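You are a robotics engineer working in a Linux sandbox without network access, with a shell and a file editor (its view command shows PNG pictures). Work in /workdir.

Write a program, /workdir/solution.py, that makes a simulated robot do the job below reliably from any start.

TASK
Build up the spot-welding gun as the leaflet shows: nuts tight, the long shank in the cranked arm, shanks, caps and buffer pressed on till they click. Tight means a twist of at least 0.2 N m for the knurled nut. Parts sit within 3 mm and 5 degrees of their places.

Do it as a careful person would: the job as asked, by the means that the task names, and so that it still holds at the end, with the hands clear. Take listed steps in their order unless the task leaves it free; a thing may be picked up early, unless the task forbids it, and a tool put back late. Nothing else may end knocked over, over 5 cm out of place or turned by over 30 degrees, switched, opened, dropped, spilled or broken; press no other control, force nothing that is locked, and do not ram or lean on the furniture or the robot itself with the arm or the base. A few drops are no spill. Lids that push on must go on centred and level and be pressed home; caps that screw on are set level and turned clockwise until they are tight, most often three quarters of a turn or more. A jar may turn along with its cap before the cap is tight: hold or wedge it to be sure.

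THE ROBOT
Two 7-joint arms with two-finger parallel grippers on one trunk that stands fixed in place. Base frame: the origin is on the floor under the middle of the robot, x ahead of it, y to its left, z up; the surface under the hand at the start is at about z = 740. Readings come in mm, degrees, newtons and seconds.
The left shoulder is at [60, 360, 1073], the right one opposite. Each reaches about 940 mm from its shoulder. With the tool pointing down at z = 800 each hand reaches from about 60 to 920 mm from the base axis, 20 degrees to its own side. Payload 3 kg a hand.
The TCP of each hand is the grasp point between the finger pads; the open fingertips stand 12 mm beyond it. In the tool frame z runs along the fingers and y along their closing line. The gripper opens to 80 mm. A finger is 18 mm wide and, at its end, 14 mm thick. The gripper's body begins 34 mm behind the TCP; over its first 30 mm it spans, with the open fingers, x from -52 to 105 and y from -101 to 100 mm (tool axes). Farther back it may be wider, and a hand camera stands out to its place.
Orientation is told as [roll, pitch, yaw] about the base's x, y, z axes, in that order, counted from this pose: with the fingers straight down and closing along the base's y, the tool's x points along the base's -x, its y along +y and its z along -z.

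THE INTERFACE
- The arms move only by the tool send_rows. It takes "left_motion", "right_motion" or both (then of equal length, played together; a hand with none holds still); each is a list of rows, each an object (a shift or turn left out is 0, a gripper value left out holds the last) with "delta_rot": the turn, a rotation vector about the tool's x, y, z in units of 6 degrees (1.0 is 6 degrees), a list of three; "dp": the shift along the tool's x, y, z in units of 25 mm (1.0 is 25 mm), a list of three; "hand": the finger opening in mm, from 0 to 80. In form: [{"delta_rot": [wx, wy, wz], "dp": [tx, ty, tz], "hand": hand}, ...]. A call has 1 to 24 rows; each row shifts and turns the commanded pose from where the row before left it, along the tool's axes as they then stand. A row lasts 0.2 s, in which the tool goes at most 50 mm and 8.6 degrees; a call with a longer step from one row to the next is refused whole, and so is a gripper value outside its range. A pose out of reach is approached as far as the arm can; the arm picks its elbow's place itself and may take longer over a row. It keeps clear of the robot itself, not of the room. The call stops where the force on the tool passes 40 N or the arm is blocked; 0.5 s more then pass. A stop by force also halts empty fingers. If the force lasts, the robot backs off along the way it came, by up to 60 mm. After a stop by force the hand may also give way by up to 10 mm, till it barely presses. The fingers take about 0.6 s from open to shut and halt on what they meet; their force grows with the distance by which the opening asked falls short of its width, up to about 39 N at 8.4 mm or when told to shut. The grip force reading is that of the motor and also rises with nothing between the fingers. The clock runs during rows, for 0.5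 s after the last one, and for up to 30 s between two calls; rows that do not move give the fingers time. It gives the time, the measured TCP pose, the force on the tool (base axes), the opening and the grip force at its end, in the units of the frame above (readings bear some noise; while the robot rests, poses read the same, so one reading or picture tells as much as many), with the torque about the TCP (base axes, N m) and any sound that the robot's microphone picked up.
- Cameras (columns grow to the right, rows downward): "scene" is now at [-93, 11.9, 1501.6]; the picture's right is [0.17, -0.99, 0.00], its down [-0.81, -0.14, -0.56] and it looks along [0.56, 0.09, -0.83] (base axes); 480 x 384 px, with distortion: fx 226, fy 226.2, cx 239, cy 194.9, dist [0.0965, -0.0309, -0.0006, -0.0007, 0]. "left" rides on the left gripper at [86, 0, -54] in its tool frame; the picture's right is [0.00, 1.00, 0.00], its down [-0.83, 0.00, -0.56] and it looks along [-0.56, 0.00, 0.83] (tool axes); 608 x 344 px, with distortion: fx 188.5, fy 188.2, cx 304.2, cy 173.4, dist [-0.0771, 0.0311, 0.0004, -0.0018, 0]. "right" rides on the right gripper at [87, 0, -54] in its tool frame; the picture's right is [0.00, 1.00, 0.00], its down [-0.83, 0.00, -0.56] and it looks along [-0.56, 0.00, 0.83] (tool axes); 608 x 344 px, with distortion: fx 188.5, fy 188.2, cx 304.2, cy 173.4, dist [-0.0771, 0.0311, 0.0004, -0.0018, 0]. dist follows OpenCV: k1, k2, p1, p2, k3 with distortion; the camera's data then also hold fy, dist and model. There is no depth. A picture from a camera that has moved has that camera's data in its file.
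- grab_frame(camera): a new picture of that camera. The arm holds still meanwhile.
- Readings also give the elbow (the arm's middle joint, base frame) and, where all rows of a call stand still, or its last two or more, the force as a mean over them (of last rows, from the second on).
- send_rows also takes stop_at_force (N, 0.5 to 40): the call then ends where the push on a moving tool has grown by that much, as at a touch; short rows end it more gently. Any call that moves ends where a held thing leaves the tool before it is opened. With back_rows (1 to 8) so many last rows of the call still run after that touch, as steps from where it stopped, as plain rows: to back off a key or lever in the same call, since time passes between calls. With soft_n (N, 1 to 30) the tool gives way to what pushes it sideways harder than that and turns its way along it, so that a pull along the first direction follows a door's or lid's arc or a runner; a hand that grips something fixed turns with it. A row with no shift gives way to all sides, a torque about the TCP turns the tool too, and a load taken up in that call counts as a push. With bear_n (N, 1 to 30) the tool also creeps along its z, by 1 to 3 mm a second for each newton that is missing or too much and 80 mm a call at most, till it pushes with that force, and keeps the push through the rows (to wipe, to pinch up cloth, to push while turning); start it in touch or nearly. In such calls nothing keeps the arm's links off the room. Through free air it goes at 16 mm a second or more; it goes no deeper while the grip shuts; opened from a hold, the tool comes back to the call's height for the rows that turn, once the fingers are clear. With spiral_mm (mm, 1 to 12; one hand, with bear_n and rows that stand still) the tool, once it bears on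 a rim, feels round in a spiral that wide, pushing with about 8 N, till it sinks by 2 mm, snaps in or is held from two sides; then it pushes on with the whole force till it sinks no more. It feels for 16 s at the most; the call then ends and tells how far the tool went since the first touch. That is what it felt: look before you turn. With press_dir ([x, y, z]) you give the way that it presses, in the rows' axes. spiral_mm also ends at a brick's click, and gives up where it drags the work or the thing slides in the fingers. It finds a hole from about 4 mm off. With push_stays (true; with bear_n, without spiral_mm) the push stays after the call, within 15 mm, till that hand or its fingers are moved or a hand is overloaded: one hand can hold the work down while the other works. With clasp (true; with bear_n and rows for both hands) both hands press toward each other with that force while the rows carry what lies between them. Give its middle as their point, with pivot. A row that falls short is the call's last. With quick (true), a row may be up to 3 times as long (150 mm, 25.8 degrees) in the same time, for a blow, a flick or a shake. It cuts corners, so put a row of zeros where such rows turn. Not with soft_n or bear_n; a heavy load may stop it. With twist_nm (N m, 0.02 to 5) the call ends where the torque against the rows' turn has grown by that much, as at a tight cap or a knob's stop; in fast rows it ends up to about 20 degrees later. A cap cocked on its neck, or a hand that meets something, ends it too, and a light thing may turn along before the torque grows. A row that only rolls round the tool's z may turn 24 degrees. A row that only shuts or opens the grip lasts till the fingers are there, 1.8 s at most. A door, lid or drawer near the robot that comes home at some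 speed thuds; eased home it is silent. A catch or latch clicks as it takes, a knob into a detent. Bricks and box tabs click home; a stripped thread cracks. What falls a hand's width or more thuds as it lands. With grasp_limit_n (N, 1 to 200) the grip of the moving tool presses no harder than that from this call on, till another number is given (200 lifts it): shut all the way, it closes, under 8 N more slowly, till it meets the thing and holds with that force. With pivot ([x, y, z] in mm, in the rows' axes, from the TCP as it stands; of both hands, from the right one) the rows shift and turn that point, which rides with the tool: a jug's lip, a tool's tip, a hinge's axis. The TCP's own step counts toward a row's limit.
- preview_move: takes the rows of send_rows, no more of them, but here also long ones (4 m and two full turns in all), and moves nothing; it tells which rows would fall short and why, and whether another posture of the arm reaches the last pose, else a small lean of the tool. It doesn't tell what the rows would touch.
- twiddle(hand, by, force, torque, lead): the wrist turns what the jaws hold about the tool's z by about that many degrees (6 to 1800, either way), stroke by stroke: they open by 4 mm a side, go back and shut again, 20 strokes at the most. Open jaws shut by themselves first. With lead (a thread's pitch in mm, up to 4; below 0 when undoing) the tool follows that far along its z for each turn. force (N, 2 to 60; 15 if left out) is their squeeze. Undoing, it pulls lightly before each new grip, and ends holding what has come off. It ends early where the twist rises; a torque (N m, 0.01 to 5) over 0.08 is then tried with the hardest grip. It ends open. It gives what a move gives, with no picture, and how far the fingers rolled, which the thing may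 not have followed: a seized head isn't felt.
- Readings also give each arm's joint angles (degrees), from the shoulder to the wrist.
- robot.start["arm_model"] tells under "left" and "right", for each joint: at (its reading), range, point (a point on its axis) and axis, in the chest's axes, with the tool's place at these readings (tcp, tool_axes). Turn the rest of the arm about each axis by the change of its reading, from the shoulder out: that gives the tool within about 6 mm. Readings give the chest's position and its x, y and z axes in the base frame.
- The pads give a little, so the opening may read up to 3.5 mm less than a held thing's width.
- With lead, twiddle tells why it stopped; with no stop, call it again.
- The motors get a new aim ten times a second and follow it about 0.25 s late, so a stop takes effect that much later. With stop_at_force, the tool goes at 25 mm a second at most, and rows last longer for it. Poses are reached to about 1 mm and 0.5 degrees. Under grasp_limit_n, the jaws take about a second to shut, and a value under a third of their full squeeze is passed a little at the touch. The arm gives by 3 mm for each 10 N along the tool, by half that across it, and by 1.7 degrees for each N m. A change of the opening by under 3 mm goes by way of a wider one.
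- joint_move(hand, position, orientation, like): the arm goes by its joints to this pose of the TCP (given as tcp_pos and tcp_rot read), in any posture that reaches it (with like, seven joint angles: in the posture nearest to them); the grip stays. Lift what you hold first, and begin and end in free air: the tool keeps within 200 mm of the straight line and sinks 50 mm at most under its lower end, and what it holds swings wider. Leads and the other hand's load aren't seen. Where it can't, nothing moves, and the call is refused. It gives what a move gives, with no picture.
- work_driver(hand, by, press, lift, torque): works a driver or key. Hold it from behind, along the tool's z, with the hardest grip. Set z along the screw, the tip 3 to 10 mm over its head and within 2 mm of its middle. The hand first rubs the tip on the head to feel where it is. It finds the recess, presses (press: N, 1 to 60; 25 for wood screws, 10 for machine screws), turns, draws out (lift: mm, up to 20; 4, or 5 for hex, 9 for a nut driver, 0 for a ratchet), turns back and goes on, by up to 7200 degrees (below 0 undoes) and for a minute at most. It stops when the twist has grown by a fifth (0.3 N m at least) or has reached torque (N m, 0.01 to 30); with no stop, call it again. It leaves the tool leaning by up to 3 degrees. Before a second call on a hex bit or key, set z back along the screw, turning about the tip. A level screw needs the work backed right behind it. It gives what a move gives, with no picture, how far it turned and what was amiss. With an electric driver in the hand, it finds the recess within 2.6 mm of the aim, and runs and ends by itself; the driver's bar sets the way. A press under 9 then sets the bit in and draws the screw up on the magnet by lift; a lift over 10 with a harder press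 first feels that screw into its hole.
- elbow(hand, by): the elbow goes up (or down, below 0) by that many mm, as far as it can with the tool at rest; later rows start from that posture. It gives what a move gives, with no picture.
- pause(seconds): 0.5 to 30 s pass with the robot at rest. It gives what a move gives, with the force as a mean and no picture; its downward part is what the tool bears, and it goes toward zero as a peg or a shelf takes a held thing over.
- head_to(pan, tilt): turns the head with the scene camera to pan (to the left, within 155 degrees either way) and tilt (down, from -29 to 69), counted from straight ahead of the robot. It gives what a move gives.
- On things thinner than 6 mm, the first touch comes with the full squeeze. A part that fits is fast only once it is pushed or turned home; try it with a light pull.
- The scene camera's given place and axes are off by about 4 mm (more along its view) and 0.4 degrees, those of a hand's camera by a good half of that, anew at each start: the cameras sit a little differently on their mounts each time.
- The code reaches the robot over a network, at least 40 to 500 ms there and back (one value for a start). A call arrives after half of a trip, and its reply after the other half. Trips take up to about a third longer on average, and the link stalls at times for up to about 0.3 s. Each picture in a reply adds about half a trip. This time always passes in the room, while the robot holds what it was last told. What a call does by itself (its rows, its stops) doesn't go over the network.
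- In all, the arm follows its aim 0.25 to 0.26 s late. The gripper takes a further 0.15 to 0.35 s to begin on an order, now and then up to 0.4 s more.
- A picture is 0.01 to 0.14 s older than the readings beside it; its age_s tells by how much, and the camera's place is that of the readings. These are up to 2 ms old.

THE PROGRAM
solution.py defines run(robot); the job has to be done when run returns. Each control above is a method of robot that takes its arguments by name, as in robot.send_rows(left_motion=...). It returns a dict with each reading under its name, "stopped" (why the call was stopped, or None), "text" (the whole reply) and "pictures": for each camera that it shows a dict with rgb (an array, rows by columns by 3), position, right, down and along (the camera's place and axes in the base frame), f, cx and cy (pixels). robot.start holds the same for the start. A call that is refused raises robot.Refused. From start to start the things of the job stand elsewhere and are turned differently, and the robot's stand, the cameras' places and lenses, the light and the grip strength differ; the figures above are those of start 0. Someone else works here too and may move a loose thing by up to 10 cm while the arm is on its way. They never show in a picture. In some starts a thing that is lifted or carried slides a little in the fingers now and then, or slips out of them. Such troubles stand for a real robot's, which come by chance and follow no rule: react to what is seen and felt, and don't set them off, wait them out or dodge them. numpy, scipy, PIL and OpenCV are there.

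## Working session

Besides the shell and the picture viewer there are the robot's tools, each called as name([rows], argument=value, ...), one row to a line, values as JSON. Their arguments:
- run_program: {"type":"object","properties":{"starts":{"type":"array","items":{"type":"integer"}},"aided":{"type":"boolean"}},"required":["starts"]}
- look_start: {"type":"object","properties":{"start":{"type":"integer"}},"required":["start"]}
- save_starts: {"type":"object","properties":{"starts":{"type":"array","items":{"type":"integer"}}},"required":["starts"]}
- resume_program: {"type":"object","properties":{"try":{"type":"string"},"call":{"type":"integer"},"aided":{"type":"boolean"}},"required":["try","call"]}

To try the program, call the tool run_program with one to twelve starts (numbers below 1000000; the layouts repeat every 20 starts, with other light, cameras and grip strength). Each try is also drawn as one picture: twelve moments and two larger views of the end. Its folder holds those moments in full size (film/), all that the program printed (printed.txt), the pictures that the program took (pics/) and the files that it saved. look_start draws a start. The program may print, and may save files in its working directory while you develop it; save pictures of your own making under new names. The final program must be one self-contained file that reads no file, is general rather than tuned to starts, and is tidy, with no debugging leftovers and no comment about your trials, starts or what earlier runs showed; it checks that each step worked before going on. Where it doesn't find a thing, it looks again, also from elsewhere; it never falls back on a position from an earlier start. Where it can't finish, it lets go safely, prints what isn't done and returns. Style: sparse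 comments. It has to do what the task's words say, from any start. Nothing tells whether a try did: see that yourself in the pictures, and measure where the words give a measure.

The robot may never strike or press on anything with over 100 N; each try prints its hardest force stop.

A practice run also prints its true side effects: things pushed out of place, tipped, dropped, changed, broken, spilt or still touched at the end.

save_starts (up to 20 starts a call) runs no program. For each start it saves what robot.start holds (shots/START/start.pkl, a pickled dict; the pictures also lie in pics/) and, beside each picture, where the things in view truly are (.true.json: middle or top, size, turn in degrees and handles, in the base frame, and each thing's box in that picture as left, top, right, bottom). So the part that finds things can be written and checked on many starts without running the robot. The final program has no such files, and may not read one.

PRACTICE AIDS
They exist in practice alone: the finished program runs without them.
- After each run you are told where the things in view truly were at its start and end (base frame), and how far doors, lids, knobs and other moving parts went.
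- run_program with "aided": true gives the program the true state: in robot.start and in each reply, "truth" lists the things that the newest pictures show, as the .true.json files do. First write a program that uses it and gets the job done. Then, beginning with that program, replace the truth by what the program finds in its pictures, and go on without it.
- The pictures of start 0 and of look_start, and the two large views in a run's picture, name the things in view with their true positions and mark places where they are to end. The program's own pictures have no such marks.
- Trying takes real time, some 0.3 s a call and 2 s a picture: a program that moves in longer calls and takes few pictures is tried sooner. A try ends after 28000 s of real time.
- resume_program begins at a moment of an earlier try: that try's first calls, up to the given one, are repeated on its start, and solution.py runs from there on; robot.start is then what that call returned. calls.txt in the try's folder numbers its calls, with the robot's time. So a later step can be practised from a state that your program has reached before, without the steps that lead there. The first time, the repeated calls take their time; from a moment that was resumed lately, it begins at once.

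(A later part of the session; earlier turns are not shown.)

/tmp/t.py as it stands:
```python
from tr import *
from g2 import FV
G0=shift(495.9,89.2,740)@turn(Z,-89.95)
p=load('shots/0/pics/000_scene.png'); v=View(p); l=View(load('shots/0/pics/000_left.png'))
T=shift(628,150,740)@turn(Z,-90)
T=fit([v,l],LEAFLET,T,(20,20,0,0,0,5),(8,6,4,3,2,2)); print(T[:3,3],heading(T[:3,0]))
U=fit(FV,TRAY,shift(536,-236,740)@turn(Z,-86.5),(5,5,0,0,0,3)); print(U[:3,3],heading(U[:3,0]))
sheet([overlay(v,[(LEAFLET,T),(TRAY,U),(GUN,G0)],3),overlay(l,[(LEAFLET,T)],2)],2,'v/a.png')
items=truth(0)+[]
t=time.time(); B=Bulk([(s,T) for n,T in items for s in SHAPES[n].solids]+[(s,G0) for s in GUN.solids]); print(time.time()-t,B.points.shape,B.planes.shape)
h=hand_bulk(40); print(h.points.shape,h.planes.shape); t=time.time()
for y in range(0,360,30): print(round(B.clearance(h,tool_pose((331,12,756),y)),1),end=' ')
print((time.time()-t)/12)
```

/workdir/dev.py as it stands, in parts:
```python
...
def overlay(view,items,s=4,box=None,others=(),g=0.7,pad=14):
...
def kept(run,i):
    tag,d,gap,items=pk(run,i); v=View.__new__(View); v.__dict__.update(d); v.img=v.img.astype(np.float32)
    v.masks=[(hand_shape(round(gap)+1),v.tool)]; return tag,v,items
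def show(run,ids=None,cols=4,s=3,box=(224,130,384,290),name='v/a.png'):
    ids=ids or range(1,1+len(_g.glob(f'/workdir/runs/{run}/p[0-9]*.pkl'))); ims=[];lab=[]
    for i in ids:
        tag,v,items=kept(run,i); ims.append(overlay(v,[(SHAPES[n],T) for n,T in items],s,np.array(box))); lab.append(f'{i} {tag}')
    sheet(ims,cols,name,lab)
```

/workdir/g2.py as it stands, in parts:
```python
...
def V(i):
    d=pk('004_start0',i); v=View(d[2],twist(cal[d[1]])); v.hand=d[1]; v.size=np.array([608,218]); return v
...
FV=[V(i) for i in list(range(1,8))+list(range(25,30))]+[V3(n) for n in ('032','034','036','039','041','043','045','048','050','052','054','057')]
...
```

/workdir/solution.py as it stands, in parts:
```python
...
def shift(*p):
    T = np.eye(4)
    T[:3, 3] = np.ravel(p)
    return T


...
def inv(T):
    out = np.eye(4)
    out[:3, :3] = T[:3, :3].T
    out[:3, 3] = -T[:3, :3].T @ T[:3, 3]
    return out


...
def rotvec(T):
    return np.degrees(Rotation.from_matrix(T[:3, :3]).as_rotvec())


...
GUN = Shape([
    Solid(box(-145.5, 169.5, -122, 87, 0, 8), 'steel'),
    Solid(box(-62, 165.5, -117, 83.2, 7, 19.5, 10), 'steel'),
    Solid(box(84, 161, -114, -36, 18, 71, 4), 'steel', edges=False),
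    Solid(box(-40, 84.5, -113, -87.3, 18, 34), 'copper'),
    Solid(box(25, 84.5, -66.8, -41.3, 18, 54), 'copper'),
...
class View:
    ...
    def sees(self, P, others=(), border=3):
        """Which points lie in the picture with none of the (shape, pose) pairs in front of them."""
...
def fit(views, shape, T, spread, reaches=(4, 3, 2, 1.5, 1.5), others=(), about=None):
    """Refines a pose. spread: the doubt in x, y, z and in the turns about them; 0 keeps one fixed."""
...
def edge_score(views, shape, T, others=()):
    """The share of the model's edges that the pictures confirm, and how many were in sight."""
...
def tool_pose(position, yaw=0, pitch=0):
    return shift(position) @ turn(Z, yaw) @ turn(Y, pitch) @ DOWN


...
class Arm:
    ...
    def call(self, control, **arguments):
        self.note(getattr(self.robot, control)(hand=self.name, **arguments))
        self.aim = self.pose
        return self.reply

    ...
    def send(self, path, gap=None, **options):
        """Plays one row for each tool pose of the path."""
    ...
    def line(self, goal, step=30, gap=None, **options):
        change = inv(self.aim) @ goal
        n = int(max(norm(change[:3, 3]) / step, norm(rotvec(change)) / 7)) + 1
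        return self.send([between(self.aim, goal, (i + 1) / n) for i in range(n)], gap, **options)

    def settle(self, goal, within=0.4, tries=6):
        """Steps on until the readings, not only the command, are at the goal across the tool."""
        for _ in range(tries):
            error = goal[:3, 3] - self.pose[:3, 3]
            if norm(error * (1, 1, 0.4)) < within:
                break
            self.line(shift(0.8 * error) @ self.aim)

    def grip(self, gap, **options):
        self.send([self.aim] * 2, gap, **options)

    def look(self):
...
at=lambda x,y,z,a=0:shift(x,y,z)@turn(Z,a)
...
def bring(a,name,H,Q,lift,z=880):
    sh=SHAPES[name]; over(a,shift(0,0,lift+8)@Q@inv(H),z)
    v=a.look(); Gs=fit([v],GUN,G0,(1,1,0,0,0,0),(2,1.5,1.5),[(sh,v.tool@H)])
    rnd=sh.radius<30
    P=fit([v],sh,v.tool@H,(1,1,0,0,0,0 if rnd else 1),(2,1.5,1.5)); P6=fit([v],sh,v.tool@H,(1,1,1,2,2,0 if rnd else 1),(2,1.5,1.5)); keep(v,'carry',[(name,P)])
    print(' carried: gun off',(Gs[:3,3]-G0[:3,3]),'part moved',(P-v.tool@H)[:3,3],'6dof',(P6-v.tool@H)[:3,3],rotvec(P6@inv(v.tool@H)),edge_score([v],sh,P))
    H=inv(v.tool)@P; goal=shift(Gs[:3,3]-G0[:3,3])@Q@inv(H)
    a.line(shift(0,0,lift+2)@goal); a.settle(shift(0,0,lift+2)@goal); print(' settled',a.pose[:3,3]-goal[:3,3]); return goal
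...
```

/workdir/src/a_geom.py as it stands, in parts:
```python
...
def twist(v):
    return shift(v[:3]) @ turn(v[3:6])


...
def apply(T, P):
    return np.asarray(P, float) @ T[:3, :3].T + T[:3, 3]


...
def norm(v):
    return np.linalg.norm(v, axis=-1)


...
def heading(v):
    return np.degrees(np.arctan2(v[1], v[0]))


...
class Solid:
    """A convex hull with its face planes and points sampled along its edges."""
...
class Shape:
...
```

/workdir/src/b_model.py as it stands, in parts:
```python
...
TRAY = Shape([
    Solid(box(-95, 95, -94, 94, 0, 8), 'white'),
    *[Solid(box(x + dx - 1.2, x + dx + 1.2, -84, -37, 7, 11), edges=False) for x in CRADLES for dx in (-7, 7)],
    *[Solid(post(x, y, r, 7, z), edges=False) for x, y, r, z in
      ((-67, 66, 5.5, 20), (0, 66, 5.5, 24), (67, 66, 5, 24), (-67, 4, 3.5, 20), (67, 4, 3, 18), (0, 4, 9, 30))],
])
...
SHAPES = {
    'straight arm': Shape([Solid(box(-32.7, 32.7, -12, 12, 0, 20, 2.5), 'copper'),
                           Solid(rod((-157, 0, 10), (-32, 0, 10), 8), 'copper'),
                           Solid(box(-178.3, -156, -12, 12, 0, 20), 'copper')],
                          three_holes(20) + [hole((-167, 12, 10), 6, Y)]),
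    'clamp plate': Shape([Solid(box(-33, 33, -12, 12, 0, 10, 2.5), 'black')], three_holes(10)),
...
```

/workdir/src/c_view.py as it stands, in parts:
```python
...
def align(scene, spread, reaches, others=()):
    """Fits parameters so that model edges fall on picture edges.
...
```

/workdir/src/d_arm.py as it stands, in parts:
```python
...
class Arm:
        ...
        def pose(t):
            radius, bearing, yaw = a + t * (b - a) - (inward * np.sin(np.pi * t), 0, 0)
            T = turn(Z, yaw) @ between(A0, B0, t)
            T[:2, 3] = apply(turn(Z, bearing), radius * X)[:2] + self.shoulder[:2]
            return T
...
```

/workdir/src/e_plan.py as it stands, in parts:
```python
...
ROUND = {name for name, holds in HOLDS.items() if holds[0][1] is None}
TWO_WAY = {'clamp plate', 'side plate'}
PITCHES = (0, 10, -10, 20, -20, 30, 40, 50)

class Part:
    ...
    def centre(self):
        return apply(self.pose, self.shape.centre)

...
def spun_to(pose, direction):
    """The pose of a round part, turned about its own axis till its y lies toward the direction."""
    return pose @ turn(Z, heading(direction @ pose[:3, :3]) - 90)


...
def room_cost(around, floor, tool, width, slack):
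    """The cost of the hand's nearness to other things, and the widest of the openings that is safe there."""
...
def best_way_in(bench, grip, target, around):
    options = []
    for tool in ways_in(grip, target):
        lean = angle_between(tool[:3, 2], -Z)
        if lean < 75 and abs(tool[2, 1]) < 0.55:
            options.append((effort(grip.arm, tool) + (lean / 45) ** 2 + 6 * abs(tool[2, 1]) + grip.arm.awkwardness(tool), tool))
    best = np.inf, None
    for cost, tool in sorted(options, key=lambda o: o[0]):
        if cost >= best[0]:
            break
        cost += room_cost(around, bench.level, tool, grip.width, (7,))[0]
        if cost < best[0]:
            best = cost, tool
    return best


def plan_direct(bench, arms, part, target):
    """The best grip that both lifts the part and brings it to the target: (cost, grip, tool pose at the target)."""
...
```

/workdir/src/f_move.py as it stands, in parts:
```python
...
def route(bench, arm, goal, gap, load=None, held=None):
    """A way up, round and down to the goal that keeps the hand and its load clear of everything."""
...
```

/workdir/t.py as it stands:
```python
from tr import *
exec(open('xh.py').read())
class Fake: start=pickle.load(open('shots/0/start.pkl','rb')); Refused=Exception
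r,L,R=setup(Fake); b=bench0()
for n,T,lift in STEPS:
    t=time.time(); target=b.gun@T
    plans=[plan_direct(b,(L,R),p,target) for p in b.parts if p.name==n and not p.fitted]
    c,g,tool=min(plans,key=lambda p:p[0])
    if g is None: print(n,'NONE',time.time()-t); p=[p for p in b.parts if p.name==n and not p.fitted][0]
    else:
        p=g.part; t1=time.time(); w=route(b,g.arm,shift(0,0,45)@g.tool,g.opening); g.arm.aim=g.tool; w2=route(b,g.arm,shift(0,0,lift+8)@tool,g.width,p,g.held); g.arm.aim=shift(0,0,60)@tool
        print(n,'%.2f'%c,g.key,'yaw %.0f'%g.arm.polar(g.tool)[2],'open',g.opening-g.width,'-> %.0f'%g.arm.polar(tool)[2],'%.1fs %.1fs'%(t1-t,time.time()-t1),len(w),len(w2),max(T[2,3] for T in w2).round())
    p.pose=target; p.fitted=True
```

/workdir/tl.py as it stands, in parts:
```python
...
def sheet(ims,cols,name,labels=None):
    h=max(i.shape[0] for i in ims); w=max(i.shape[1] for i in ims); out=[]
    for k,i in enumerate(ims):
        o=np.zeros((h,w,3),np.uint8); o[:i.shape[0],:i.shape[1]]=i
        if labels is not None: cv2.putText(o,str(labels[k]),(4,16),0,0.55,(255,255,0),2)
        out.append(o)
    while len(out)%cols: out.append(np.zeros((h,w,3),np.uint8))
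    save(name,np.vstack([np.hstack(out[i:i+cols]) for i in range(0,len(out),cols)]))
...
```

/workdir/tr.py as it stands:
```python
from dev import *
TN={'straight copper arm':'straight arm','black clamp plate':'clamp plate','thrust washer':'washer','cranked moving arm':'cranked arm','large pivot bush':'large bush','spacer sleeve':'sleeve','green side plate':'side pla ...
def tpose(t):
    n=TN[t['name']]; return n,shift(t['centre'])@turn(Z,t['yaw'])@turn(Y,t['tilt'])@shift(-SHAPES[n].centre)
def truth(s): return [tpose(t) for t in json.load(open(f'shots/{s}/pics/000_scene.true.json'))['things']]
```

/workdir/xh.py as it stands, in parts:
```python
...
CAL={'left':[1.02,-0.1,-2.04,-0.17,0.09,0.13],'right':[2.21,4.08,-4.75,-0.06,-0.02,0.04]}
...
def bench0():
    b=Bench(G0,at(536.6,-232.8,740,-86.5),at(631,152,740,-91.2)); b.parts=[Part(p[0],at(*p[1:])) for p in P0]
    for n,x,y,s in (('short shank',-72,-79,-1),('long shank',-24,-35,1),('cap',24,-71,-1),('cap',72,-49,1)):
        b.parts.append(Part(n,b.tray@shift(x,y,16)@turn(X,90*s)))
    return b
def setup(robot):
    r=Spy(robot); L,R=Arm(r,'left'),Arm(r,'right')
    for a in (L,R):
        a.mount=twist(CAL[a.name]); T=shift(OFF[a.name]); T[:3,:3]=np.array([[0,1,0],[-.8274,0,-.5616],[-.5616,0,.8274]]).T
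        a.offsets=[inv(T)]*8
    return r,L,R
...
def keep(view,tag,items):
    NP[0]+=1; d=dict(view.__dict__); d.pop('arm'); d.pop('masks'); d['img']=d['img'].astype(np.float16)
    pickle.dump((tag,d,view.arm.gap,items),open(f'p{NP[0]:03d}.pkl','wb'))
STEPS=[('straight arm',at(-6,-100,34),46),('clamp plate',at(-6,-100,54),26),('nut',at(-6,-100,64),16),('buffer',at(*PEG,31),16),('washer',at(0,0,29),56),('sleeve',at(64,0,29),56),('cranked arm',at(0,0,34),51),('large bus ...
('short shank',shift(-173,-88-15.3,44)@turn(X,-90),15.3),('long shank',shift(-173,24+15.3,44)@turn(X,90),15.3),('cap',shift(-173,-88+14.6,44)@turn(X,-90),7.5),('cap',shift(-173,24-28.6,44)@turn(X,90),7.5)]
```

```bash
cd /workdir; python3 - <<'E'
s=open('src/e_plan.py').read()
s=s.replace('''        cost += room_cost(around, bench.level, tool, grip.width, (7,))[0]
        if cost < best[0]:
            best = cost, tool
    return best
''','''        for drop in DROPS.get(grip.part.name, (0,)):
            if cost + drop / 8 < best[0]:
                raised = shift(0, 0, drop) @ tool
                total = cost + drop / 8 + room_cost(around, bench.level, shift(0, 0, 2) @ raised, grip.width, (7,))[0] / 2
                if total < best[0]:
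                    best = total, raised
    return best
''')
s=s.replace("PITCHES =","DROPS = {'washer': (0, 8, 14), 'sleeve': (0, 6), 'large bush': (3,), 'small bush': (3,), 'pin': (1,)}\nPITCHES =")
open('src/e_plan.py','w').write(s)
E
python3 t.py | cut -c1-100 | grep -v nut
cat > x5.py <<'E'
def travel(b,a,goal,gap,load=None,held=None):
    a.send(route(b,a,goal,gap,load,held),None if load else gap)
def park(b,a): travel(b,a,tool_pose((330,520*a.side,1000),-20*a.side),30)
def refit(v,p,T,d,others=()):
    rnd=p.name in ROUND and abs(T[2,2])>0.9
    return fit([v],p.shape,T,(d,d,0,0,0,0 if rnd else d),(6,4,3,2,1.5,1.5) if d>2 else (2,1.5,1.5),others)
def take(r,b,g):
    a,p=g.arm,g.part; r.loud=False
    travel(b,a,shift(0,0,45)@g.tool,g.opening)
    v=a.look(); P=refit(v,p,p.pose,3); sc=edge_score([v],p.shape,P); keep(v,'hover',[(p.name,P)])
    print(p.name,g.key[:3],'seen off',(P-p.pose)[:3,3],'%.2f %d'%sc,'q',a.joints.round())
    if sc[0]<0.4:
        best=max(((edge_score([v],p.shape,Q)[0],Q) for Q in (refit(v,p,shift(x,y,0)@p.pose,5) for x in range(-100,101,12) for y in range(-100,101,12) if v.sees(p.centre[None]+(x,y,0),border=15)[0])),key=lambda o:o[0])
        P=best[1]; print('  searched',best[0],P[:3,3]); p.pose=P; return None
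    tool=P@inv(p.pose)@g.tool; p.pose=P
    a.line(shift(0,0,7)@tool); a.settle(shift(0,0,7)@tool,0.8); a.line(shift(0,0,-7)@a.aim,stop_at_force=6); a.grip(0)
    v=a.look(); P=refit(v,p,P,2); keep(v,'grasp',[(p.name,P)])
    if p.name in ROUND: P=spun_to(P,v.tool[:3,1])
    H=inv(v.tool)@P
    print(' grasped %.2f %d'%edge_score([v],p.shape,P),'gap',a.gap,'off',(H@inv(g.held))[:3,3],rotvec(H@inv(g.held)),'F',a.force)
    return H
def bring(r,b,g,H,tool,target,lift):
    a,p=g.arm,g.part; ax=target[:3,2]; rnd=p.name in ROUND
    Q=tool@g.held; drop=(Q-target)[:3,3]@ax; Q=shift(-drop*ax)@Q
    if abs(ax[2])<0.5: travel(b,a,shift(0,0,30)@shift((lift+4)*ax)@Q@inv(H),g.width,p,H); a.line(shift(0,0,-30)@a.aim,15)
    else: travel(b,a,shift((lift+8)*ax)@Q@inv(H),g.width,p,H)
    print('  load F',a.force,'M',a.reply[a.name+'_moment'],'q',a.joints.round())
    v=a.look(); oth=[(p.shape,v.tool@H)]+[(q.shape,q.pose) for q in b.parts if q.fitted]
    Gs=fit([v],GUN,b.gun,(1,1,0,0,0,0),(2,1.5,1.5),oth)
    P=refit(v,p,v.tool@H,1); P6=fit([v],p.shape,v.tool@H,(1,1,1,2,2,0 if rnd else 1),(2,1.5,1.5)); keep(v,'carry',[(p.name,P)])
    print(' carried: gun off',(Gs-b.gun)[:2,3],'%.2f %d'%edge_score([v],GUN,Gs,oth),'moved',(P-v.tool@H)[:2,3],'6dof',(P6-v.tool@H)[:3,3],rotvec(P6@inv(v.tool@H)),'%.2f %d'%edge_score([v],p.shape,P))
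    H=inv(v.tool)@P; goal=shift((Gs-b.gun)[:3,3])@Q@inv(H)
    a.line(shift((lift+2)*ax)@goal); a.settle(shift((lift+2)*ax)@goal); print(' settled',(a.pose-goal)[:3,3],'drop',drop)
    return goal,H,drop
def do(r,b,arms,k,mode=0):
    n,T,lift=STEPS[k]; target=b.gun@T; ax=target[:3,2]
    for _ in range(3):
        ps=[p for p in b.parts if p.name==n and not p.fitted]
        c,g,tool=min([plan_direct(b,arms,p,target) for p in ps[:1]],key=lambda p:p[0]); a=g.arm
        for o in arms:
            if o is not a and o.aim[1,3]*o.side<450: park(b,o)
        H=take(r,b,g)
        if H is not None: break
    goal,H,drop=bring(r,b,g,H,tool,target,lift); r.loud=True
    depth=lambda:print('  depth',(a.pose-goal)[:3,3])
    end=shift(-(lift+3-drop)*ax)@a.aim; a.line(end,8,stop_at_force=5); depth()
    if (a.pose-goal)[:3,3]@ax>drop+2.5 and n!='nut':
        v=a.look(); keep(v,'stuck',[(n,v.tool@H)])
        a.send([a.aim]*3,bear_n=25 if k==3 or k>15 else 8,spiral_mm=3,press_dir=(-ax@a.aim[:3,:3]).tolist()); print(a.reply['text'][:300].split('clock')[0]); depth()
    v=a.look(); keep(v,'in',[(n,v.tool@H)])
    if n=='nut':
        for i in range(4):
            o=a.call('twiddle',by=1080,force=15,torque=0.3,lead=1.25); depth()
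            v=a.look(); keep(v,'tw',[('nut',target)])
            if o['stopped']: break
    r.loud=False
    a.grip(g.width+8); a.line(shift(0,0,35)@a.aim); v=a.look(); keep(v,'end',[(n,target)])
    P=fit([v],g.part.shape,target,(0,0,4,0,0,0)); print('  end z off',(P-target)[2,3].round(1),'%.2f %d'%edge_score([v],g.part.shape,P),'call',r.n)
    g.part.pose=target; g.part.fitted=True
def run(robot):
    r,L,R=setup(robot); b=bench0()
    for k in range(7): do(r,b,(L,R),k)
E
cat src/[a-f]_*.py xh.py x5.py > solution.py
```

```text
straight arm 0.07 ('right', 0, 0, np.float64(97.0)) yaw 97 open 14 -> 90 0.1s 0.5s 19 14 875.0
clamp plate 2.20 ('right', 0, 0, np.float64(88.0)) yaw 88 open 14 -> 90 0.4s 0.5s 8 16 875.0
buffer 0.43 ('right', 0, 10, 0) yaw 0 open 14 -> -30 0.3s 0.5s 17 23 840.0
washer 2.05 ('right', 0, 0, 0) yaw 60 open 14 -> 45 1.4s 0.5s 14 14 875.0
sleeve 0.50 ('left', 0, 0, 0) yaw -60 open 14.0 -> -45 0.9s 0.4s 15 16 875.0
cranked arm 1.09 ('left', 0, 20, np.float64(41.0)) yaw 41 open 14 -> 90 0.1s 0.7s 21 17 875.0
large bush 2.57 ('left', 0, 10, 0) yaw -90 open 14 -> -30 2.5s 0.7s 25 15 875.0
small bush 1.70 ('right', 0, 0, 0) yaw 75 open 14 -> 45 1.4s 0.5s 15 14 840.0
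pin 0.91 ('left', 0, 0, 0) yaw -75 open 14 -> -30 1.0s 0.8s 9 20 910.0
side plate NONE 1.7165184020996094
shunt 1.48 ('left', 2, 10, np.float64(-82.30489053920311)) yaw -82 open 14 -> 22 0.4s 1.6s 11 24 875
short shank 2.96 ('left', 0, 20, np.float64(3.5000000000000018)) yaw 4 open 14 -> 0 0.5s 0.8s 13 23 
long shank 0.44 ('left', 0, 0, np.float64(3.5)) yaw 4 open 14 -> 0 0.1s 0.9s 20 23 875.0
cap 1.54 ('right', 0, 0, np.float64(3.5000000000000018)) yaw 4 open 14 -> 0 0.5s 0.7s 11 26 875.0
cap 2.31 ('right', 0, -10, np.float64(3.5)) yaw 3 open 14 -> 0 0.2s 1.0s 23 27 875.0
```

run_program(starts=[0])

```text
start 0: the program ran to its end; ended at 359 s after 140 calls; force stops 0; side effects: none; picture: runs/007_start0/film.png
truly, at the start (base frame, mm): straight copper arm middle [257.0, 215.0, 750.0], turned -83.0 degrees; black clamp plate middle [352.0, 302.0, 745.0], turned -92.0 degrees; thrust washer middle [599.0, -163.0, 757.0], turned -87.0 degrees; cranked moving arm middle [482.0, 562.0, 760.0], turned -139.0 degrees; large pivot bush middle [502.0, -93.0, 752.0], turned -97.0 degrees; spacer sleeve middle [337.0, -248.0, 755.0], turned -38.0 degrees; green side plate middle [331.0, 111.0, 745.0], turned -83.0 degrees; small link bush middle [601.0, -211.0, 755.0], turned 175.0 degrees; link pin middle [274.0, -68.0, 759.0], turned 153.0 degrees; braided copper shunt middle [485.0, 353.0, 747.0], turned 166.0 degrees; knurled nut middle [248.0, 62.0, 747.0], turned 168.0 degrees; knurled nut middle [275.0, -273.0, 747.0], turned 76.0 degrees; knurled nut middle [268.0, -182.0, 747.0], turned 166.0 degrees; knurled nut middle [373.0, -184.0, 747.0], turned 78.0 degrees; knurled nut middle [331.0, 12.0, 747.0], turned 138.0 degrees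; rubber buffer middle [395.0, -393.0, 749.0], turned 71.0 degrees
truly, at the end (base frame, mm): straight copper arm middle [396.0, 170.0, 785.0], turned -90.0 degrees; black clamp plate middle [396.0, 96.0, 800.0], turned -90.0 degrees; thrust washer middle [496.0, 90.0, 773.0], turned -101.0 degrees; cranked moving arm middle [524.0, 171.0, 795.0], turned -90.0 degrees; large pivot bush middle [502.0, -93.0, 752.0], turned -97.0 degrees; spacer sleeve middle [496.0, 26.0, 785.0], turned -23.0 degrees; green side plate middle [331.0, 111.0, 745.0], turned -83.0 degrees; small link bush middle [601.0, -211.0, 755.0], turned 175.0 degrees; link pin middle [274.0, -68.0, 759.0], turned 153.0 degrees; braided copper shunt middle [485.0, 353.0, 747.0], turned 166.0 degrees; knurled nut middle [396.0, 96.0, 812.0], turned 147.0 degrees; knurled nut middle [275.0, -273.0, 747.0], turned 76.0 degrees; knurled nut middle [268.0, -182.0, 747.0], turned 166.0 degrees; knurled nut middle [373.0, -184.0, 747.0], turned 78.0 degrees; knurled nut middle [331.0, 12.0, 747.0], turned 138.0 degrees; rubber buffer middle [563.0, 134.0, 784.0], turned 41.0 degrees
gap 31.5 gf 39.6 
  depth [ 0.75  0.07 11.26]
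  end z off 2.7 0.22 101 call 101
sleeve ('left', 0, 0) seen off [-0.68 -0.83  0.  ] 0.59 91 q [ 53.  42.  13.  99. -13.  41.  14.]
 grasped 0.48 79 gap 18.0 off [ 0.47 -0.45  1.25] [-0.24  0.09  0.  ] F [ 0.5  0.6 -0.2]
  load F [-0.2  0.2 -0.7] M [-0.04, -0.05, -0.01] q [ 30.  20.   7. 127.  -4.  33.  -5.]
 carried: gun off [-0.15 -0.1 ] 0.67 500 moved [-0.06  0.13] 6dof [ 0.09  0.2  -0.32] [ 0.85 -0.05  0.  ] 0.51 79
 settled [ 0.18 -0.25 58.05] drop 0.0
  [117] send_rows {'stop_at_force': 5} t328.1 [496.4 25.1 832.8] r[-0.3 -0.1 -44.8] F[-0.1 0.8 0.8] M[0.03 -0.02 -0.02] gap 18.0 gf 39.1 {'stopped': "stopped in row 5 (left hand): the force on the tool changed by as much as was asked; the commanded pose now lies on the row's line as far along as th" 'stopped in row 5 (left hand)': "the force on the tool changed by as much as was asked; the commanded pose now lies on the row's line as far along as the tool got"}
  depth [-0.12  0.15 37.55]
  [119] send_rows {'bear_n': 8 'spiral_mm': 3} t332.6 [496.1 26.1 796.0] r[-0.2 -0.4 -44.7] F[-0.4 -0.1 0.0] M[0.05 0.01 0.0] gap 18.0 gf 38.9 {'stopped': 'stopped in row 3 (left hand): it sank and bears again or is held from two sides; the commanded pose is now the measured one' 'the left tool went since the first touch': '[-0.2 0.9 -36.2]' 'stopped in row 3 (left hand)': 'it sank and bears again or is held from two sides; the commanded pose is now the measured one'}

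  depth [-0.42  1.15  0.75]
  end z off -1.3 0.41 91 call 123
cranked arm ('left', 0, 20) seen off [-0.82 -0.11  0.  ] 0.77 500 q [ -8.  27. -18. 125.  18.  50.   2.]
 grasped 0.68 317 gap 15.6 off [-0.75 -0.28  0.46] [-0.09 -0.12  0.1 ] F [-1.9  1.3 -0.1]
  load F [ 0.2 -0.5 -3.6] M [0.19, -0.08, -0.05] q [ 21.  15.  -2. 137.  44.  28.  70.]
 carried: gun off [-0.11 -0.06] 0.69 498 moved [-0.56  0.22] 6dof [-0.77  0.53 -0.81] [ 0.76  0.39 -0.29] 0.25 317
 settled [-0.01  0.25 53.05] drop 0.0
  [136] send_rows {'stop_at_force': 5} t356.2 [531.7 183.7 791.5] r[0.2 20.4 90.5] F[0.6 0.1 -3.0] M[0.04 0.01 -0.01] gap 15.6 gf 38.9 {'stopped': "stopped in row 8 (left hand): the force on the tool changed by as much as was asked; the commanded pose now lies on the row's line as far along as th" 'stopped in row 8 (left hand)': "the force on the tool changed by as much as was asked; the commanded pose now lies on the row's line as far along as the tool got"}
  depth [-0.01  0.35  1.75]
  end z off 0.3 0.34 442 call 140
```

```bash
cd /workdir; cat > pr.py <<'E'
import sys,re,glob
run=sys.argv[1]; f=glob.glob(f'runs/{run}*/printed.txt')[0]
t=open(f).read()
t=re.sub(r"'stopped in row[^:]*': (\"[^\"]*\"|'[^']*')","",t); t=re.sub(r"the force on the tool changed by as much as was asked[^\"]*","touch",t); t=t.replace("; the commanded pose is now the measured one","")
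L=[l[:260] for l in t.split('\n') if l.strip()]
a,b=(int(sys.argv[2]),int(sys.argv[3])) if len(sys.argv)>2 else (0,None)
print('\n'.join(L[a:b]))
E
python3 pr.py 007 0 62; python3 -c "
from dev import *
show('007_start0',cols=8,s=2,box=(244,130,364,270))"
```

```text
straight arm ('right', 0, 0) seen off [-0.91 -0.48  0.  ] 0.77 332 q [ 46.  37.  25. 114. -26.  34.  -9.]
 grasped 0.77 245 gap 15.6 off [0.96 0.42 0.63] [-0.08  0.1  -0.11] F [ 0.8  0.7 -0.1]
  load F [ 0.4  0.6 -5.2] M [0.02, 0.01, -0.01] q [ 34.  33.  24. 111. -21.  39. -19.]
 carried: gun off [-0.17  1.43] 0.66 500 moved [-0.05  0.06] 6dof [-0.16 -0.03  0.  ] [-0.42  0.37 -0.07] 0.68 245
 settled [ 0.31 -0.05 48.07] drop 0.0
  [15] send_rows {'stop_at_force': 5} t23.6 [396.0 162.2 790.6] r[-0.3 -0.1 89.9] F[-1.2 0.7 -4.7] M[0.01 -0.01 -0.03] gap 15.6 gf 39.1 
  depth [-0.09 -0.25  0.97]
  end z off 2.9 0.42 332 call 19
clamp plate ('right', 0, 0) seen off [-0.91  0.95  0.  ] 0.76 172 q [ 50.  54.  21.  81. -22.  49. -10.]
 grasped 0.68 172 gap 23.6 off [-0.42  0.33 -0.56] [ 0.1   0.02 -0.02] F [ 0.4 -0.3  0.6]
  load F [ 1.2 -0.8 -0.7] M [0.02, 0.03, 0.0] q [ 29.  26.  24. 123. -18.  34. -24.]
 carried: gun off [-0.05  1.67] 0.64 500 moved [-0.08  0.39] 6dof [-0.08  0.32  0.1 ] [0.11 0.01 0.16] 0.72 172
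 settled [-0.05 -0.28 28.36] drop 0.0
  [33] send_rows {'stop_at_force': 5} t43.9 [395.8 96.1 807.3] r[0.2 -0.1 90.0] F[0.2 2.4 -1.4] M[-0.03 -0.02 -0.01] gap 23.6 gf 39.1 
  depth [-0.45  0.12  0.86]
  end z off 2.9 0.43 172 call 37
nut ('right', 0, 0) seen off [-0.6   0.36  0.  ] 0.63 99 q [ 42.  20.  21. 143. -22.  20.  22.]
 grasped 0.48 94 gap 24.2 off [-2.24 -0.46  0.61] [ 0.    0.13 -0.  ] F [-0.3 -0.3  0.6]
  load F [-0.9  0.7 -0.6] M [-0.02, -0.02, 0.04] q [ 32.  25.  22. 124. -16.  34.   5.]
 carried: gun off [0.13 1.32] 0.60 500 moved [-0.1   0.32] 6dof [-0.17  0.53  0.19] [ 1.71 -0.51 -0.  ] 0.47 98
 settled [ 0.29  0.11 18.  ] drop 0.0
  [49] send_rows {'stop_at_force': 5} t62.6 [395.1 94.6 829.3] r[-0.1 -0.2 59.9] F[0.4 0.9 1.1] M[-0.02 -0.04 0.02] gap 24.2 gf 38.8 {'stopped': "stopped in row 4 (right hand): touch" }
  depth [0.49 0.21 8.7 ]
  [51] twiddle {'by': 1080 'force': 15 'torque': 0.3 'lead': 1.25} t128.0 [396.1 96.7 826.9] r[-0.7 -0.1 -80.2] F[0.3 -0.6 0.6] M[-0.04 -0.02 0.0] gap 38.6 gf 0.1 {'fingers rolled': '1040.0' 'strokes': '7'}
  depth [1.49 2.31 6.3 ]
  [53] twiddle {'by': 1080 'force': 15 'torque': 0.3 'lead': 1.25} t192.0 [395.9 96.6 824.9] r[-0.3 0.3 -80.8] F[-0.4 0.2 -0.5] M[0.05 0.01 -0.02] gap 38.6 gf 0.1 {'fingers rolled': '900.0' 'strokes': '6'}
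  depth [1.29 2.21 4.3 ]
  [55] twiddle {'by': 1080 'force': 15 'torque': 0.3 'lead': 1.25} t244.1 [396.5 95.9 824.3] r[0.0 0.5 -33.8] F[0.4 0.3 0.4] M[-0.02 -0.04 -0.02] gap 38.4 gf 0.0 {'stopped': 'the twist at the wrist rose to the torque asked for' 'fingers rolled': '488.0' 'strok
  depth [1.89 1.51 3.7 ]
  end z off 0.2 0.43 99 call 59
buffer ('right', 0, 10) seen off [0.21 0.58 0.  ] 0.77 68 q [ 19.   8. -22. 160.   6.  23.  -9.]
 grasped 0.76 62 gap 16.6 off [-2.38  0.35 -0.65] [-0.11  0.03 -0.02] F [ 0.1 -0.2 -0.4]
  load F [-0.4 -1.7  0.2] M [0.02, 0.0, 0.01] q [ 51.  49. -10.  84.  22.  52.  59.]
 carried: gun off [-0.33  0.85] 0.54 500 moved [0.03 0.03] 6dof [ 0.13 -0.01 -0.03] [-0.19 -0.33 -0.  ] 0.79 62
 settled [ 0.15  0.64 18.2 ] drop 0.0
  [77] send_rows {'stop_at_force': 5} t269.9 [559.9 135.2 802.6] r[0.2 9.9 -29.6] F[-0.8 -0.2 -0.3] M[-0.01 0.0 0.02] gap 16.6 gf 39.3 {'stopped': "stopped in row 2 (right hand): touch" }
  depth [-0.05  0.64 15.9 ]
  [79] send_rows {'bear_n': 25 'spiral_mm': 3} t273.7 [562.6 134.6 790.4] r[-0.1 9.8 -29.6] F[-0.3 1.1 0.7] M[-0.02 -0.01 0.01] gap 16.6 gf 39.1 {'stopped': 'stopped in row 3 (right hand): it sank and bears again or is held from two sides' 'the right tool went
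  depth [2.65 0.04 3.7 ]
  end z off 3.9 0.32 68 call 83
washer ('right', 0, 0) seen off [-1.16  1.1   0.  ] 0.73 101 q [ 23.  29.  -3. 122.   3.  30. -42.]
 grasped 0.60 94 gap 31.5 off [0.16 0.3  0.24] [-0.02  0.01  0.  ] F [ 0.  -0.4 -0.1]
  load F [-0.2  0.1  0.4] M [-0.01, 0.0, 0.01] q [ 46.  31.  -0. 111.   0.  38.   1.]
 carried: gun off [-0.47  1.61] 0.60 500 moved [0.01 0.08] 6dof [ 0.    0.13 -0.05] [ 0.05  0.75 -0.  ] 0.66 94
 settled [-0.15  0.07 57.66] drop 14.0
  [97] send_rows {'stop_at_force': 5} t296.4 [496.5 90.7 793.2] r[0.0 -0.3 44.9] F[-0.2 0.4 0.1] M[0.01 -0.02 0.0] gap 31.5 gf 39.6 
  depth [ 0.75  0.07 11.26]
  end z off 2.7 0.22 101 call 101
sleeve ('left', 0, 0) seen off [-0.68 -0.83  0.  ] 0.59 91 q [ 53.  42.  13.  99. -13.  41.  14.]
 grasped 0.48 79 gap 18.0 off [ 0.47 -0.45  1.25] [-0.24  0.09  0.  ] F [ 0.5  0.6 -0.2]
  load F [-0.2  0.2 -0.7] M [-0.04, -0.05, -0.01] q [ 30.  20.   7. 127.  -4.  33.  -5.]
 carried: gun off [-0.15 -0.1 ] 0.67 500 moved [-0.06  0.13] 6dof [ 0.09  0.2  -0.32] [ 0.85 -0.05  0.  ] 0.51 79
 settled [ 0.18 -0.25 58.05] drop 0.0
  [117] send_rows {'stop_at_force': 5} t328.1 [496.4 25.1 832.8] r[-0.3 -0.1 -44.8] F[-0.1 0.8 0.8] M[0.03 -0.02 -0.02] gap 18.0 gf 39.1 {'stopped': "stopped in row 5 (left hand): touch" }
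  depth [-0.12  0.15 37.55]
  [119] send_rows {'bear_n': 8 'spiral_mm': 3} t332.6 [496.1 26.1 796.0] r[-0.2 -0.4 -44.7] F[-0.4 -0.1 0.0] M[0.05 0.01 0.0] gap 18.0 gf 38.9 {'stopped': 'stopped in row 3 (left hand): it sank and bears again or is held from two sides' 'the left tool went sin
  depth [-0.42  1.15  0.75]
  end z off -1.3 0.41 91 call 123
cranked arm ('left', 0, 20) seen off [-0.82 -0.11  0.  ] 0.77 500 q [ -8.  27. -18. 125.  18.  50.   2.]
 grasped 0.68 317 gap 15.6 off [-0.75 -0.28  0.46] [-0.09 -0.12  0.1 ] F [-1.9  1.3 -0.1]
  load F [ 0.2 -0.5 -3.6] M [0.19, -0.08, -0.05] q [ 21.  15.  -2. 137.  44.  28.  70.]
 carried: gun off [-0.11 -0.06] 0.69 498 moved [-0.56  0.22] 6dof [-0.77  0.53 -0.81] [ 0.76  0.39 -0.29] 0.25 317
```

View /workdir/v/a.png

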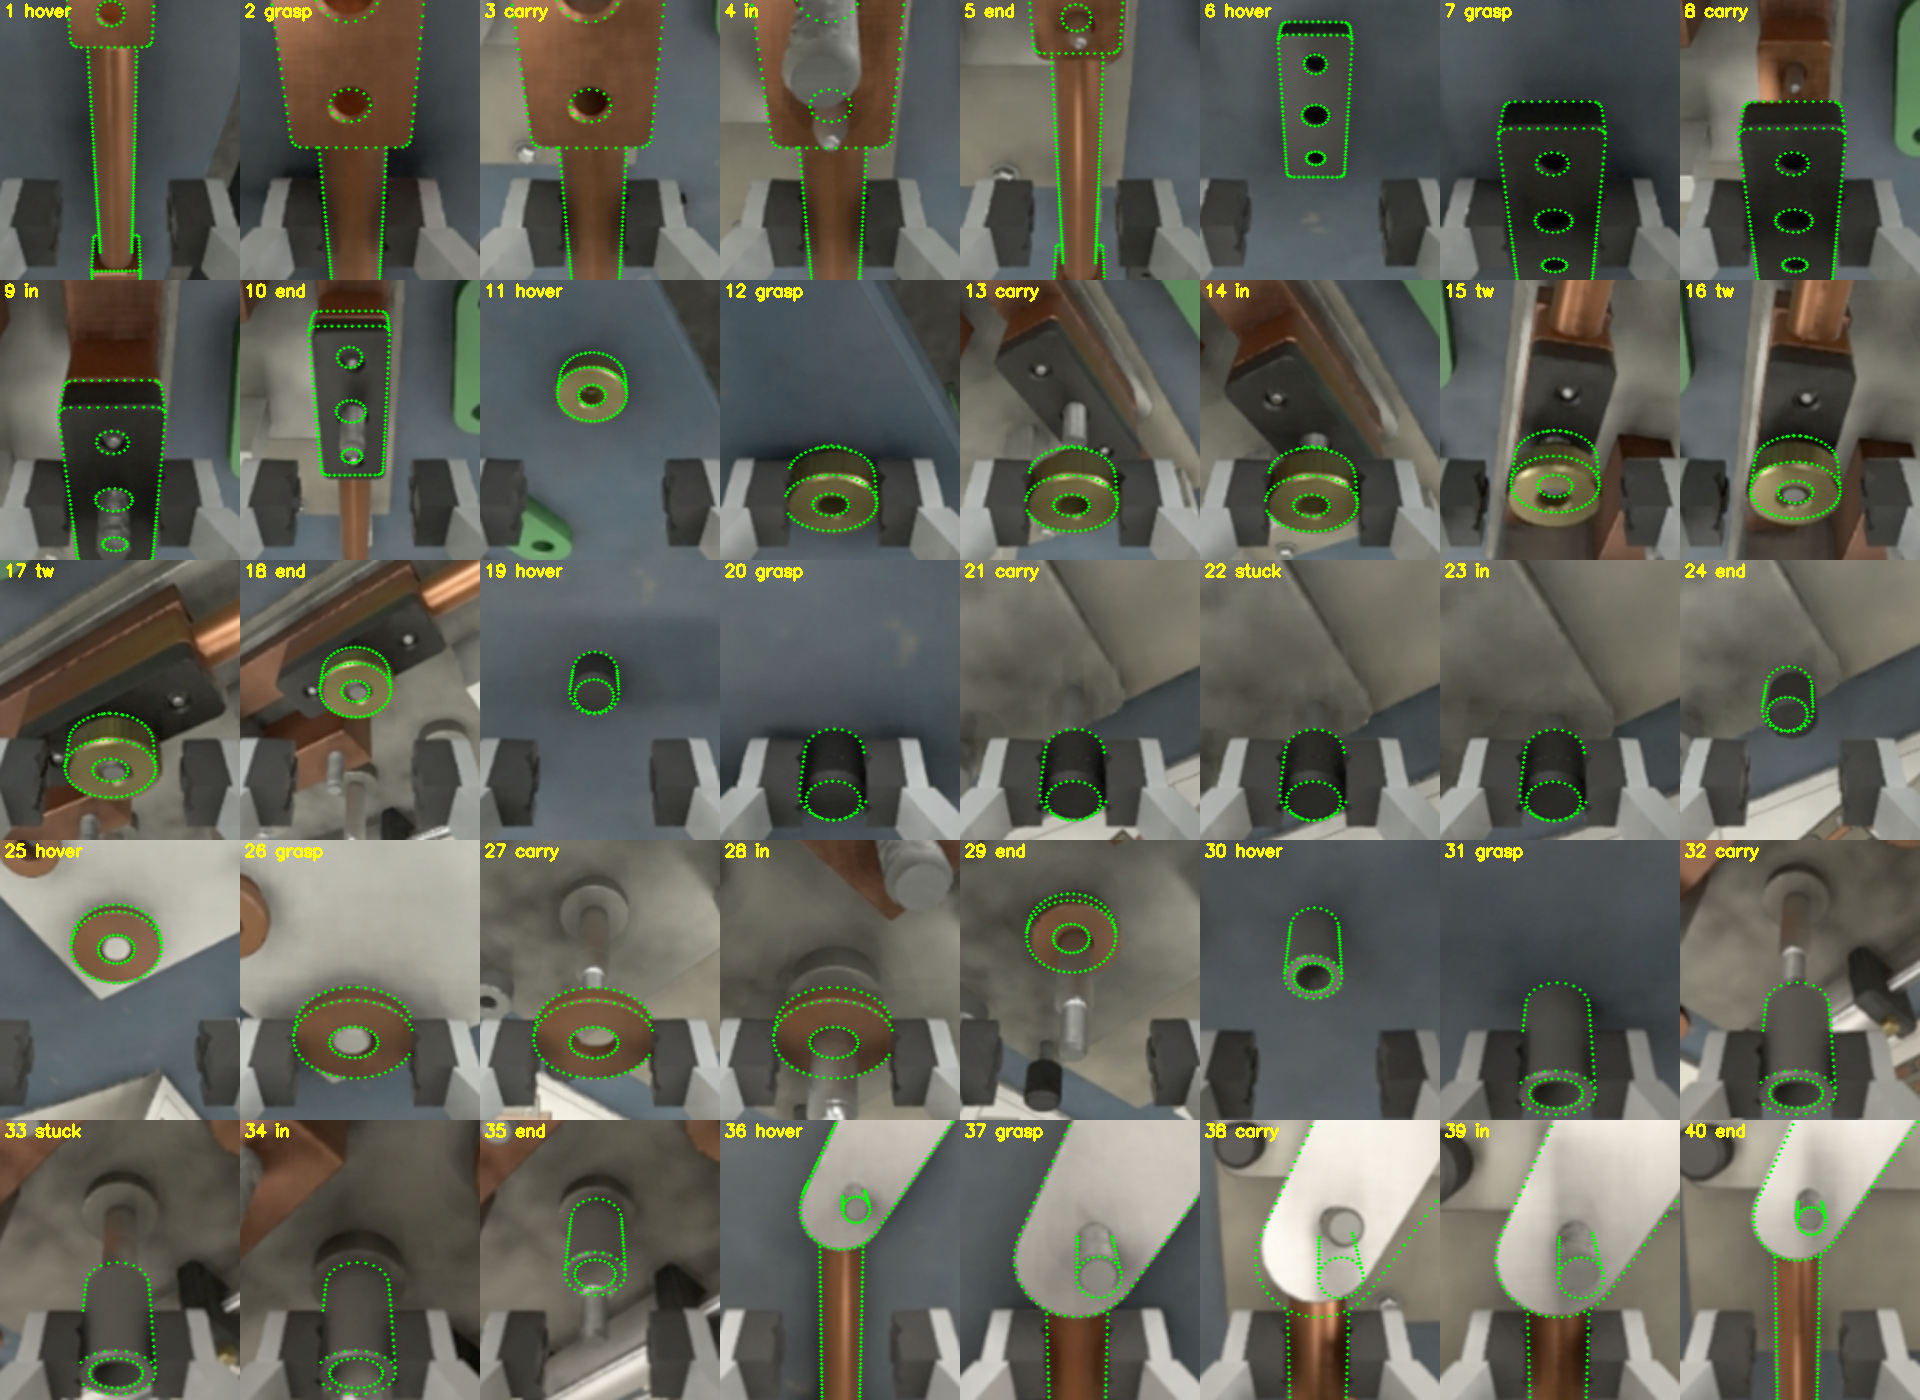

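```bash
cd /workdir; grep -a -E "\[(79|55)\]" runs/007_start0/printed.txt; grep -a -i -c click runs/007_start0/printed.txt; sed -n '76,82p' runs/007_start0/calls.txt | cut -c1-300; ls -la --time-style=full-iso runs/007_start0/ | head -8; ls -la --time-style=full-iso solution.py runs/007_start0/film.png
```

```text
  [55] twiddle {'by': 1080 'force': 15 'torque': 0.3 'lead': 1.25} t244.1 [396.5 95.9 824.3] r[0.0 0.5 -33.8] F[0.4 0.3 0.4] M[-0.02 -0.04 -0.02] gap 38.4 gf 0.0 {'stopped': 'the twist at the wrist rose to the torque asked for' 'fingers rolled': '488.0' 'strokes': '5'}
  [79] send_rows {'bear_n': 25 'spiral_mm': 3} t273.7 [562.6 134.6 790.4] r[-0.1 9.8 -29.6] F[-0.3 1.1 0.7] M[-0.02 -0.01 0.01] gap 16.6 gf 39.1 {'stopped': 'stopped in row 3 (right hand): it sank and bears again or is held from two sides; the commanded pose is now the measured one' 'the right tool went since the first touch': '[2.5 -0.9 -11.9]' 'heard': 'snap' 'stopped in row 3 (right hand)': 'it sank and bears again or is held from two sides; the commanded pose is now the measured one'}
0
76 268.7 s send_rows
77 269.9 s send_rows
78 270.0 s grab_frame
79 273.7 s send_rows
80 273.9 s grab_frame
81 275.4 s send_rows
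82 276.6 s send_rows
total 50448
drwxr-xr-x 4 agent agent    4096 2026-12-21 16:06:07.772848738 +0000 .
drwxr-xr-x 8 agent agent    4096 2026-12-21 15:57:04.540830016 +0000 ..
-rw-r--r-- 1 agent agent    2953 1970-01-01 00:00:00.000000000 +0000 calls.txt
drwxr-xr-x 2 agent agent    4096 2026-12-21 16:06:07.732848737 +0000 film
-rw-r--r-- 1 agent agent 1282655 1970-01-01 00:00:00.000000000 +0000 film.png
-rw-r--r-- 1 agent agent 1256085 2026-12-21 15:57:15.901515878 +0000 p001.pkl
-rw-r--r-- 1 agent agent 1256085 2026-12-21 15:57:23.112986626 +0000 p002.pkl
-rw-r--r-- 1 agent agent 1282655 1970-01-01 00:00:00.000000000 +0000 runs/007_start0/film.png
-rw-r--r-- 1 agent agent   41873 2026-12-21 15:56:29.588828812 +0000 solution.py
```

```bash
cd /workdir; python3 - <<'E'
import os,glob
fs=sorted(glob.glob('runs/007_start0/p0*.pkl')); t=[os.path.getmtime(f) for f in fs]
sim=[float(l.split()[1]) for l in open('runs/007_start0/calls.txt') if 'grab' in l]
print([(round(b-a),round(d-c)) for a,b,c,d in zip(t,t[1:],sim,sim[1:])]); print(t[-1]-t[0]); print(t[0]-os.path.getmtime('solution.py'))
E
nproc; ps aux --sort=-%cpu | head -5
```

```text
[(7, 6), (7, 4), (9, 6), (4, 3), (4, 3), (6, 5), (10, 4), (11, 6), (4, 3), (5, 4), (5, 4), (8, 4), (8, 4), (70, 65), (86, 64), (81, 52), (4, 3), (6, 4), (7, 6), (10, 6), (11, 7), (8, 4), (4, 3), (6, 5), (9, 7), (7, 4), (9, 4), (4, 3), (17, 15), (7, 5), (10, 4), (10, 5), (10, 5), (4, 3), (7, 6), (5, 4), (8, 5), (12, 7), (5, 3)]
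505.6515374183655
46.312687158584595
2
USER       PID %CPU %MEM    VSZ   RSS TTY      STAT START   TIME COMMAND
root         1  0.4  0.3  67020 12916 ?        S<Ll 15:18   0:12 /process_api --firecracker-init --addr 0.0.0.0:2024 --max-ws-buffer-size 32768 --block-local-connections --log-vsock-port 5002 --control-vsock-port 5001 --listen-vsock-port 2024 --tcp-readiness-only --auth-required
root      1950  0.2  0.0      0     0 ?        I    16:03   0:00 [kdamond.0]
root        11  0.0  0.0      0     0 ?        I    15:18   0:00 [kworker/0:1-mm_percpu_wq]
```

```bash
cd /workdir; cat > t.py <<'E'
from tr import *
from g2 import V,FV,cal
exec(open('xh.py').read())
G=at(496,89.9,741.1,-90)
tr=truth(0)
for hand,ids in (('right',range(1,30)),('left',range(30,41))):
    obs=[]
    for i in ids:
        tag,v,items=kept('007_start0',i)
        if tag in('hover','grasp'):
            n,P=items[0]
            if tag=='hover': obs.append((v,SHAPES[n],min([T for m,T in tr if m==n],key=lambda T:norm(T[:3,3]-P[:3,3]))))
        elif tag in('carry','end'):
            v.masks=v.masks+[(SHAPES[n],T) for n,T in items]; obs.append((v,GUN,G))
    far=[(v,GUN,G) for v in FV if v.hand==hand]
    for name,o in (('near',obs),('far',far),('all',obs+far)):
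      for usef in (0,1):
        def scene(x):
            out=[]
            for v,sh,T in o:
                out.append((v,v.given@twist(CAL[hand])@twist(x[:6]),sh,shift(x[6:9])@T))
            return out
        if usef:
            res=[]
            for s in (0.99,0.995,1,1.005,1.01):
                for v,_,_ in o: v.f=np.array([188.5,188.2])*s
                x=align(scene,[5,5,5,.5,.5,.5,3,3,3],(3,2,1.5,1.5)); sc=np.mean([edge_score([v],sh,T)[0] for v,c,sh,T in scene(x)]); res.append(round(sc,3))
            for v,_,_ in o: v.f=np.array([188.5,188.2])
            print('   f',np.array(res).tolist())
        else:
            x=align(scene,[5,5,5,.5,.5,.5,3,3,3],(3,2,1.5,1.5))
            print(hand,name,len(o),x[:6]+CAL[hand],'world',x[6:],np.mean([edge_score([v],sh,T)[0] for v,c,sh,T in scene(x)]).round(3))
E
time python3 t.py
```

```text
right near 15 [ 2.09  3.96 -5.3  -0.14 -0.01  0.04] world [-0.8   0.43  0.43] 0.621
   f [0.609, 0.62, 0.621, 0.611, 0.598]
right far 5 [ 2.27  4.33 -4.61  0.04  0.    0.04] world [-0.71  0.89 -0.45] 0.727
   f [0.732, 0.732, 0.727, 0.716, 0.703]
right all 20 [ 2.09  3.62 -4.57 -0.1   0.01  0.02] world [-0.81  0.54 -0.45] 0.644
   f [0.631, 0.645, 0.644, 0.628, 0.608]
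left near 6 [ 0.8   1.58 -6.17 -0.29  0.25  0.18] world [-0.54  0.07  3.5 ] 0.567
   f [0.563, 0.561, 0.567, 0.563, 0.555]
left far 19 [ 1.25  0.14 -2.46 -0.12  0.03  0.16] world [-0.16 -0.56 -0.87] 0.717
   f [0.71, 0.717, 0.717, 0.704, 0.689]
left all 25 [ 1.11  0.13 -2.35 -0.11  0.05  0.17] world [-0.2  -0.65 -0.9 ] 0.671
   f [0.668, 0.674, 0.671, 0.658, 0.64]
real	0m41.093s
user	0m40.885s
sys	0m0.308s
```

```bash
cd /workdir; cat > t.py <<'E'
from tr import *
from g2 import V,FV,cal,refine,S
exec(open('xh.py').read())
b=bench0(); import os
allv=[V(i) for i in range(1,34) if os.path.exists(f'runs/004_start0/p{i:03d}.pkl')]
c=apply(b.tray,[(0,-60,16)]); vs=[v for v in allv if v.sees(c,border=25)[0] and norm(v.eye-c[0])<300]
print([(v.hand,int(norm(v.eye-c[0]))) for v in vs])
b.tray=fit(vs,TRAY,b.tray,(3,3,1,0,0,2)); print(b.tray[:3,3],heading(b.tray[:3,0]))
it=[]
for p in b.parts[-4:]:
    best=max(((edge_score(vs,p.shape,P)[0],P) for P in (fit(vs,p.shape,p.pose@shift(0,0,d),(3,3,2,0,0,3)) for d in (-10,-5,0,5,10))),key=lambda o:o[0])
    print(p.name,round(best[0],2),(inv(b.tray)@best[1])[:3,3],(inv(b.tray)@best[1])[:3,2]); it.append((p.shape,best[1]))
vs.sort(key=lambda v:norm(v.eye-c[0]))
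T2=Shape([Solid(s.points) for s in TRAY.solids])
sheet([overlay(v,it+[(T2,b.tray)],4)[:700,:950] for v in vs[:4]],2,'v/a.png')
E
time python3 t.py
```

```text
[('right', 127), ('right', 142), ('right', 161), ('right', 132)]
[ 536.3  -233.09  739.96] -86.51793292436702
short shank 0.69 [-72.89 -82.42  16.89] [-0.  1.  0.]
long shank 0.58 [-25.83 -30.69  16.57] [-0. -1.  0.]
cap 0.74 [ 24.09 -70.34  16.82] [0. 1. 0.]
cap 0.78 [ 71.28 -50.06  16.28] [ 0.01 -1.    0.  ]
real	0m3.269s
user	0m2.885s
sys	0m0.433s
```

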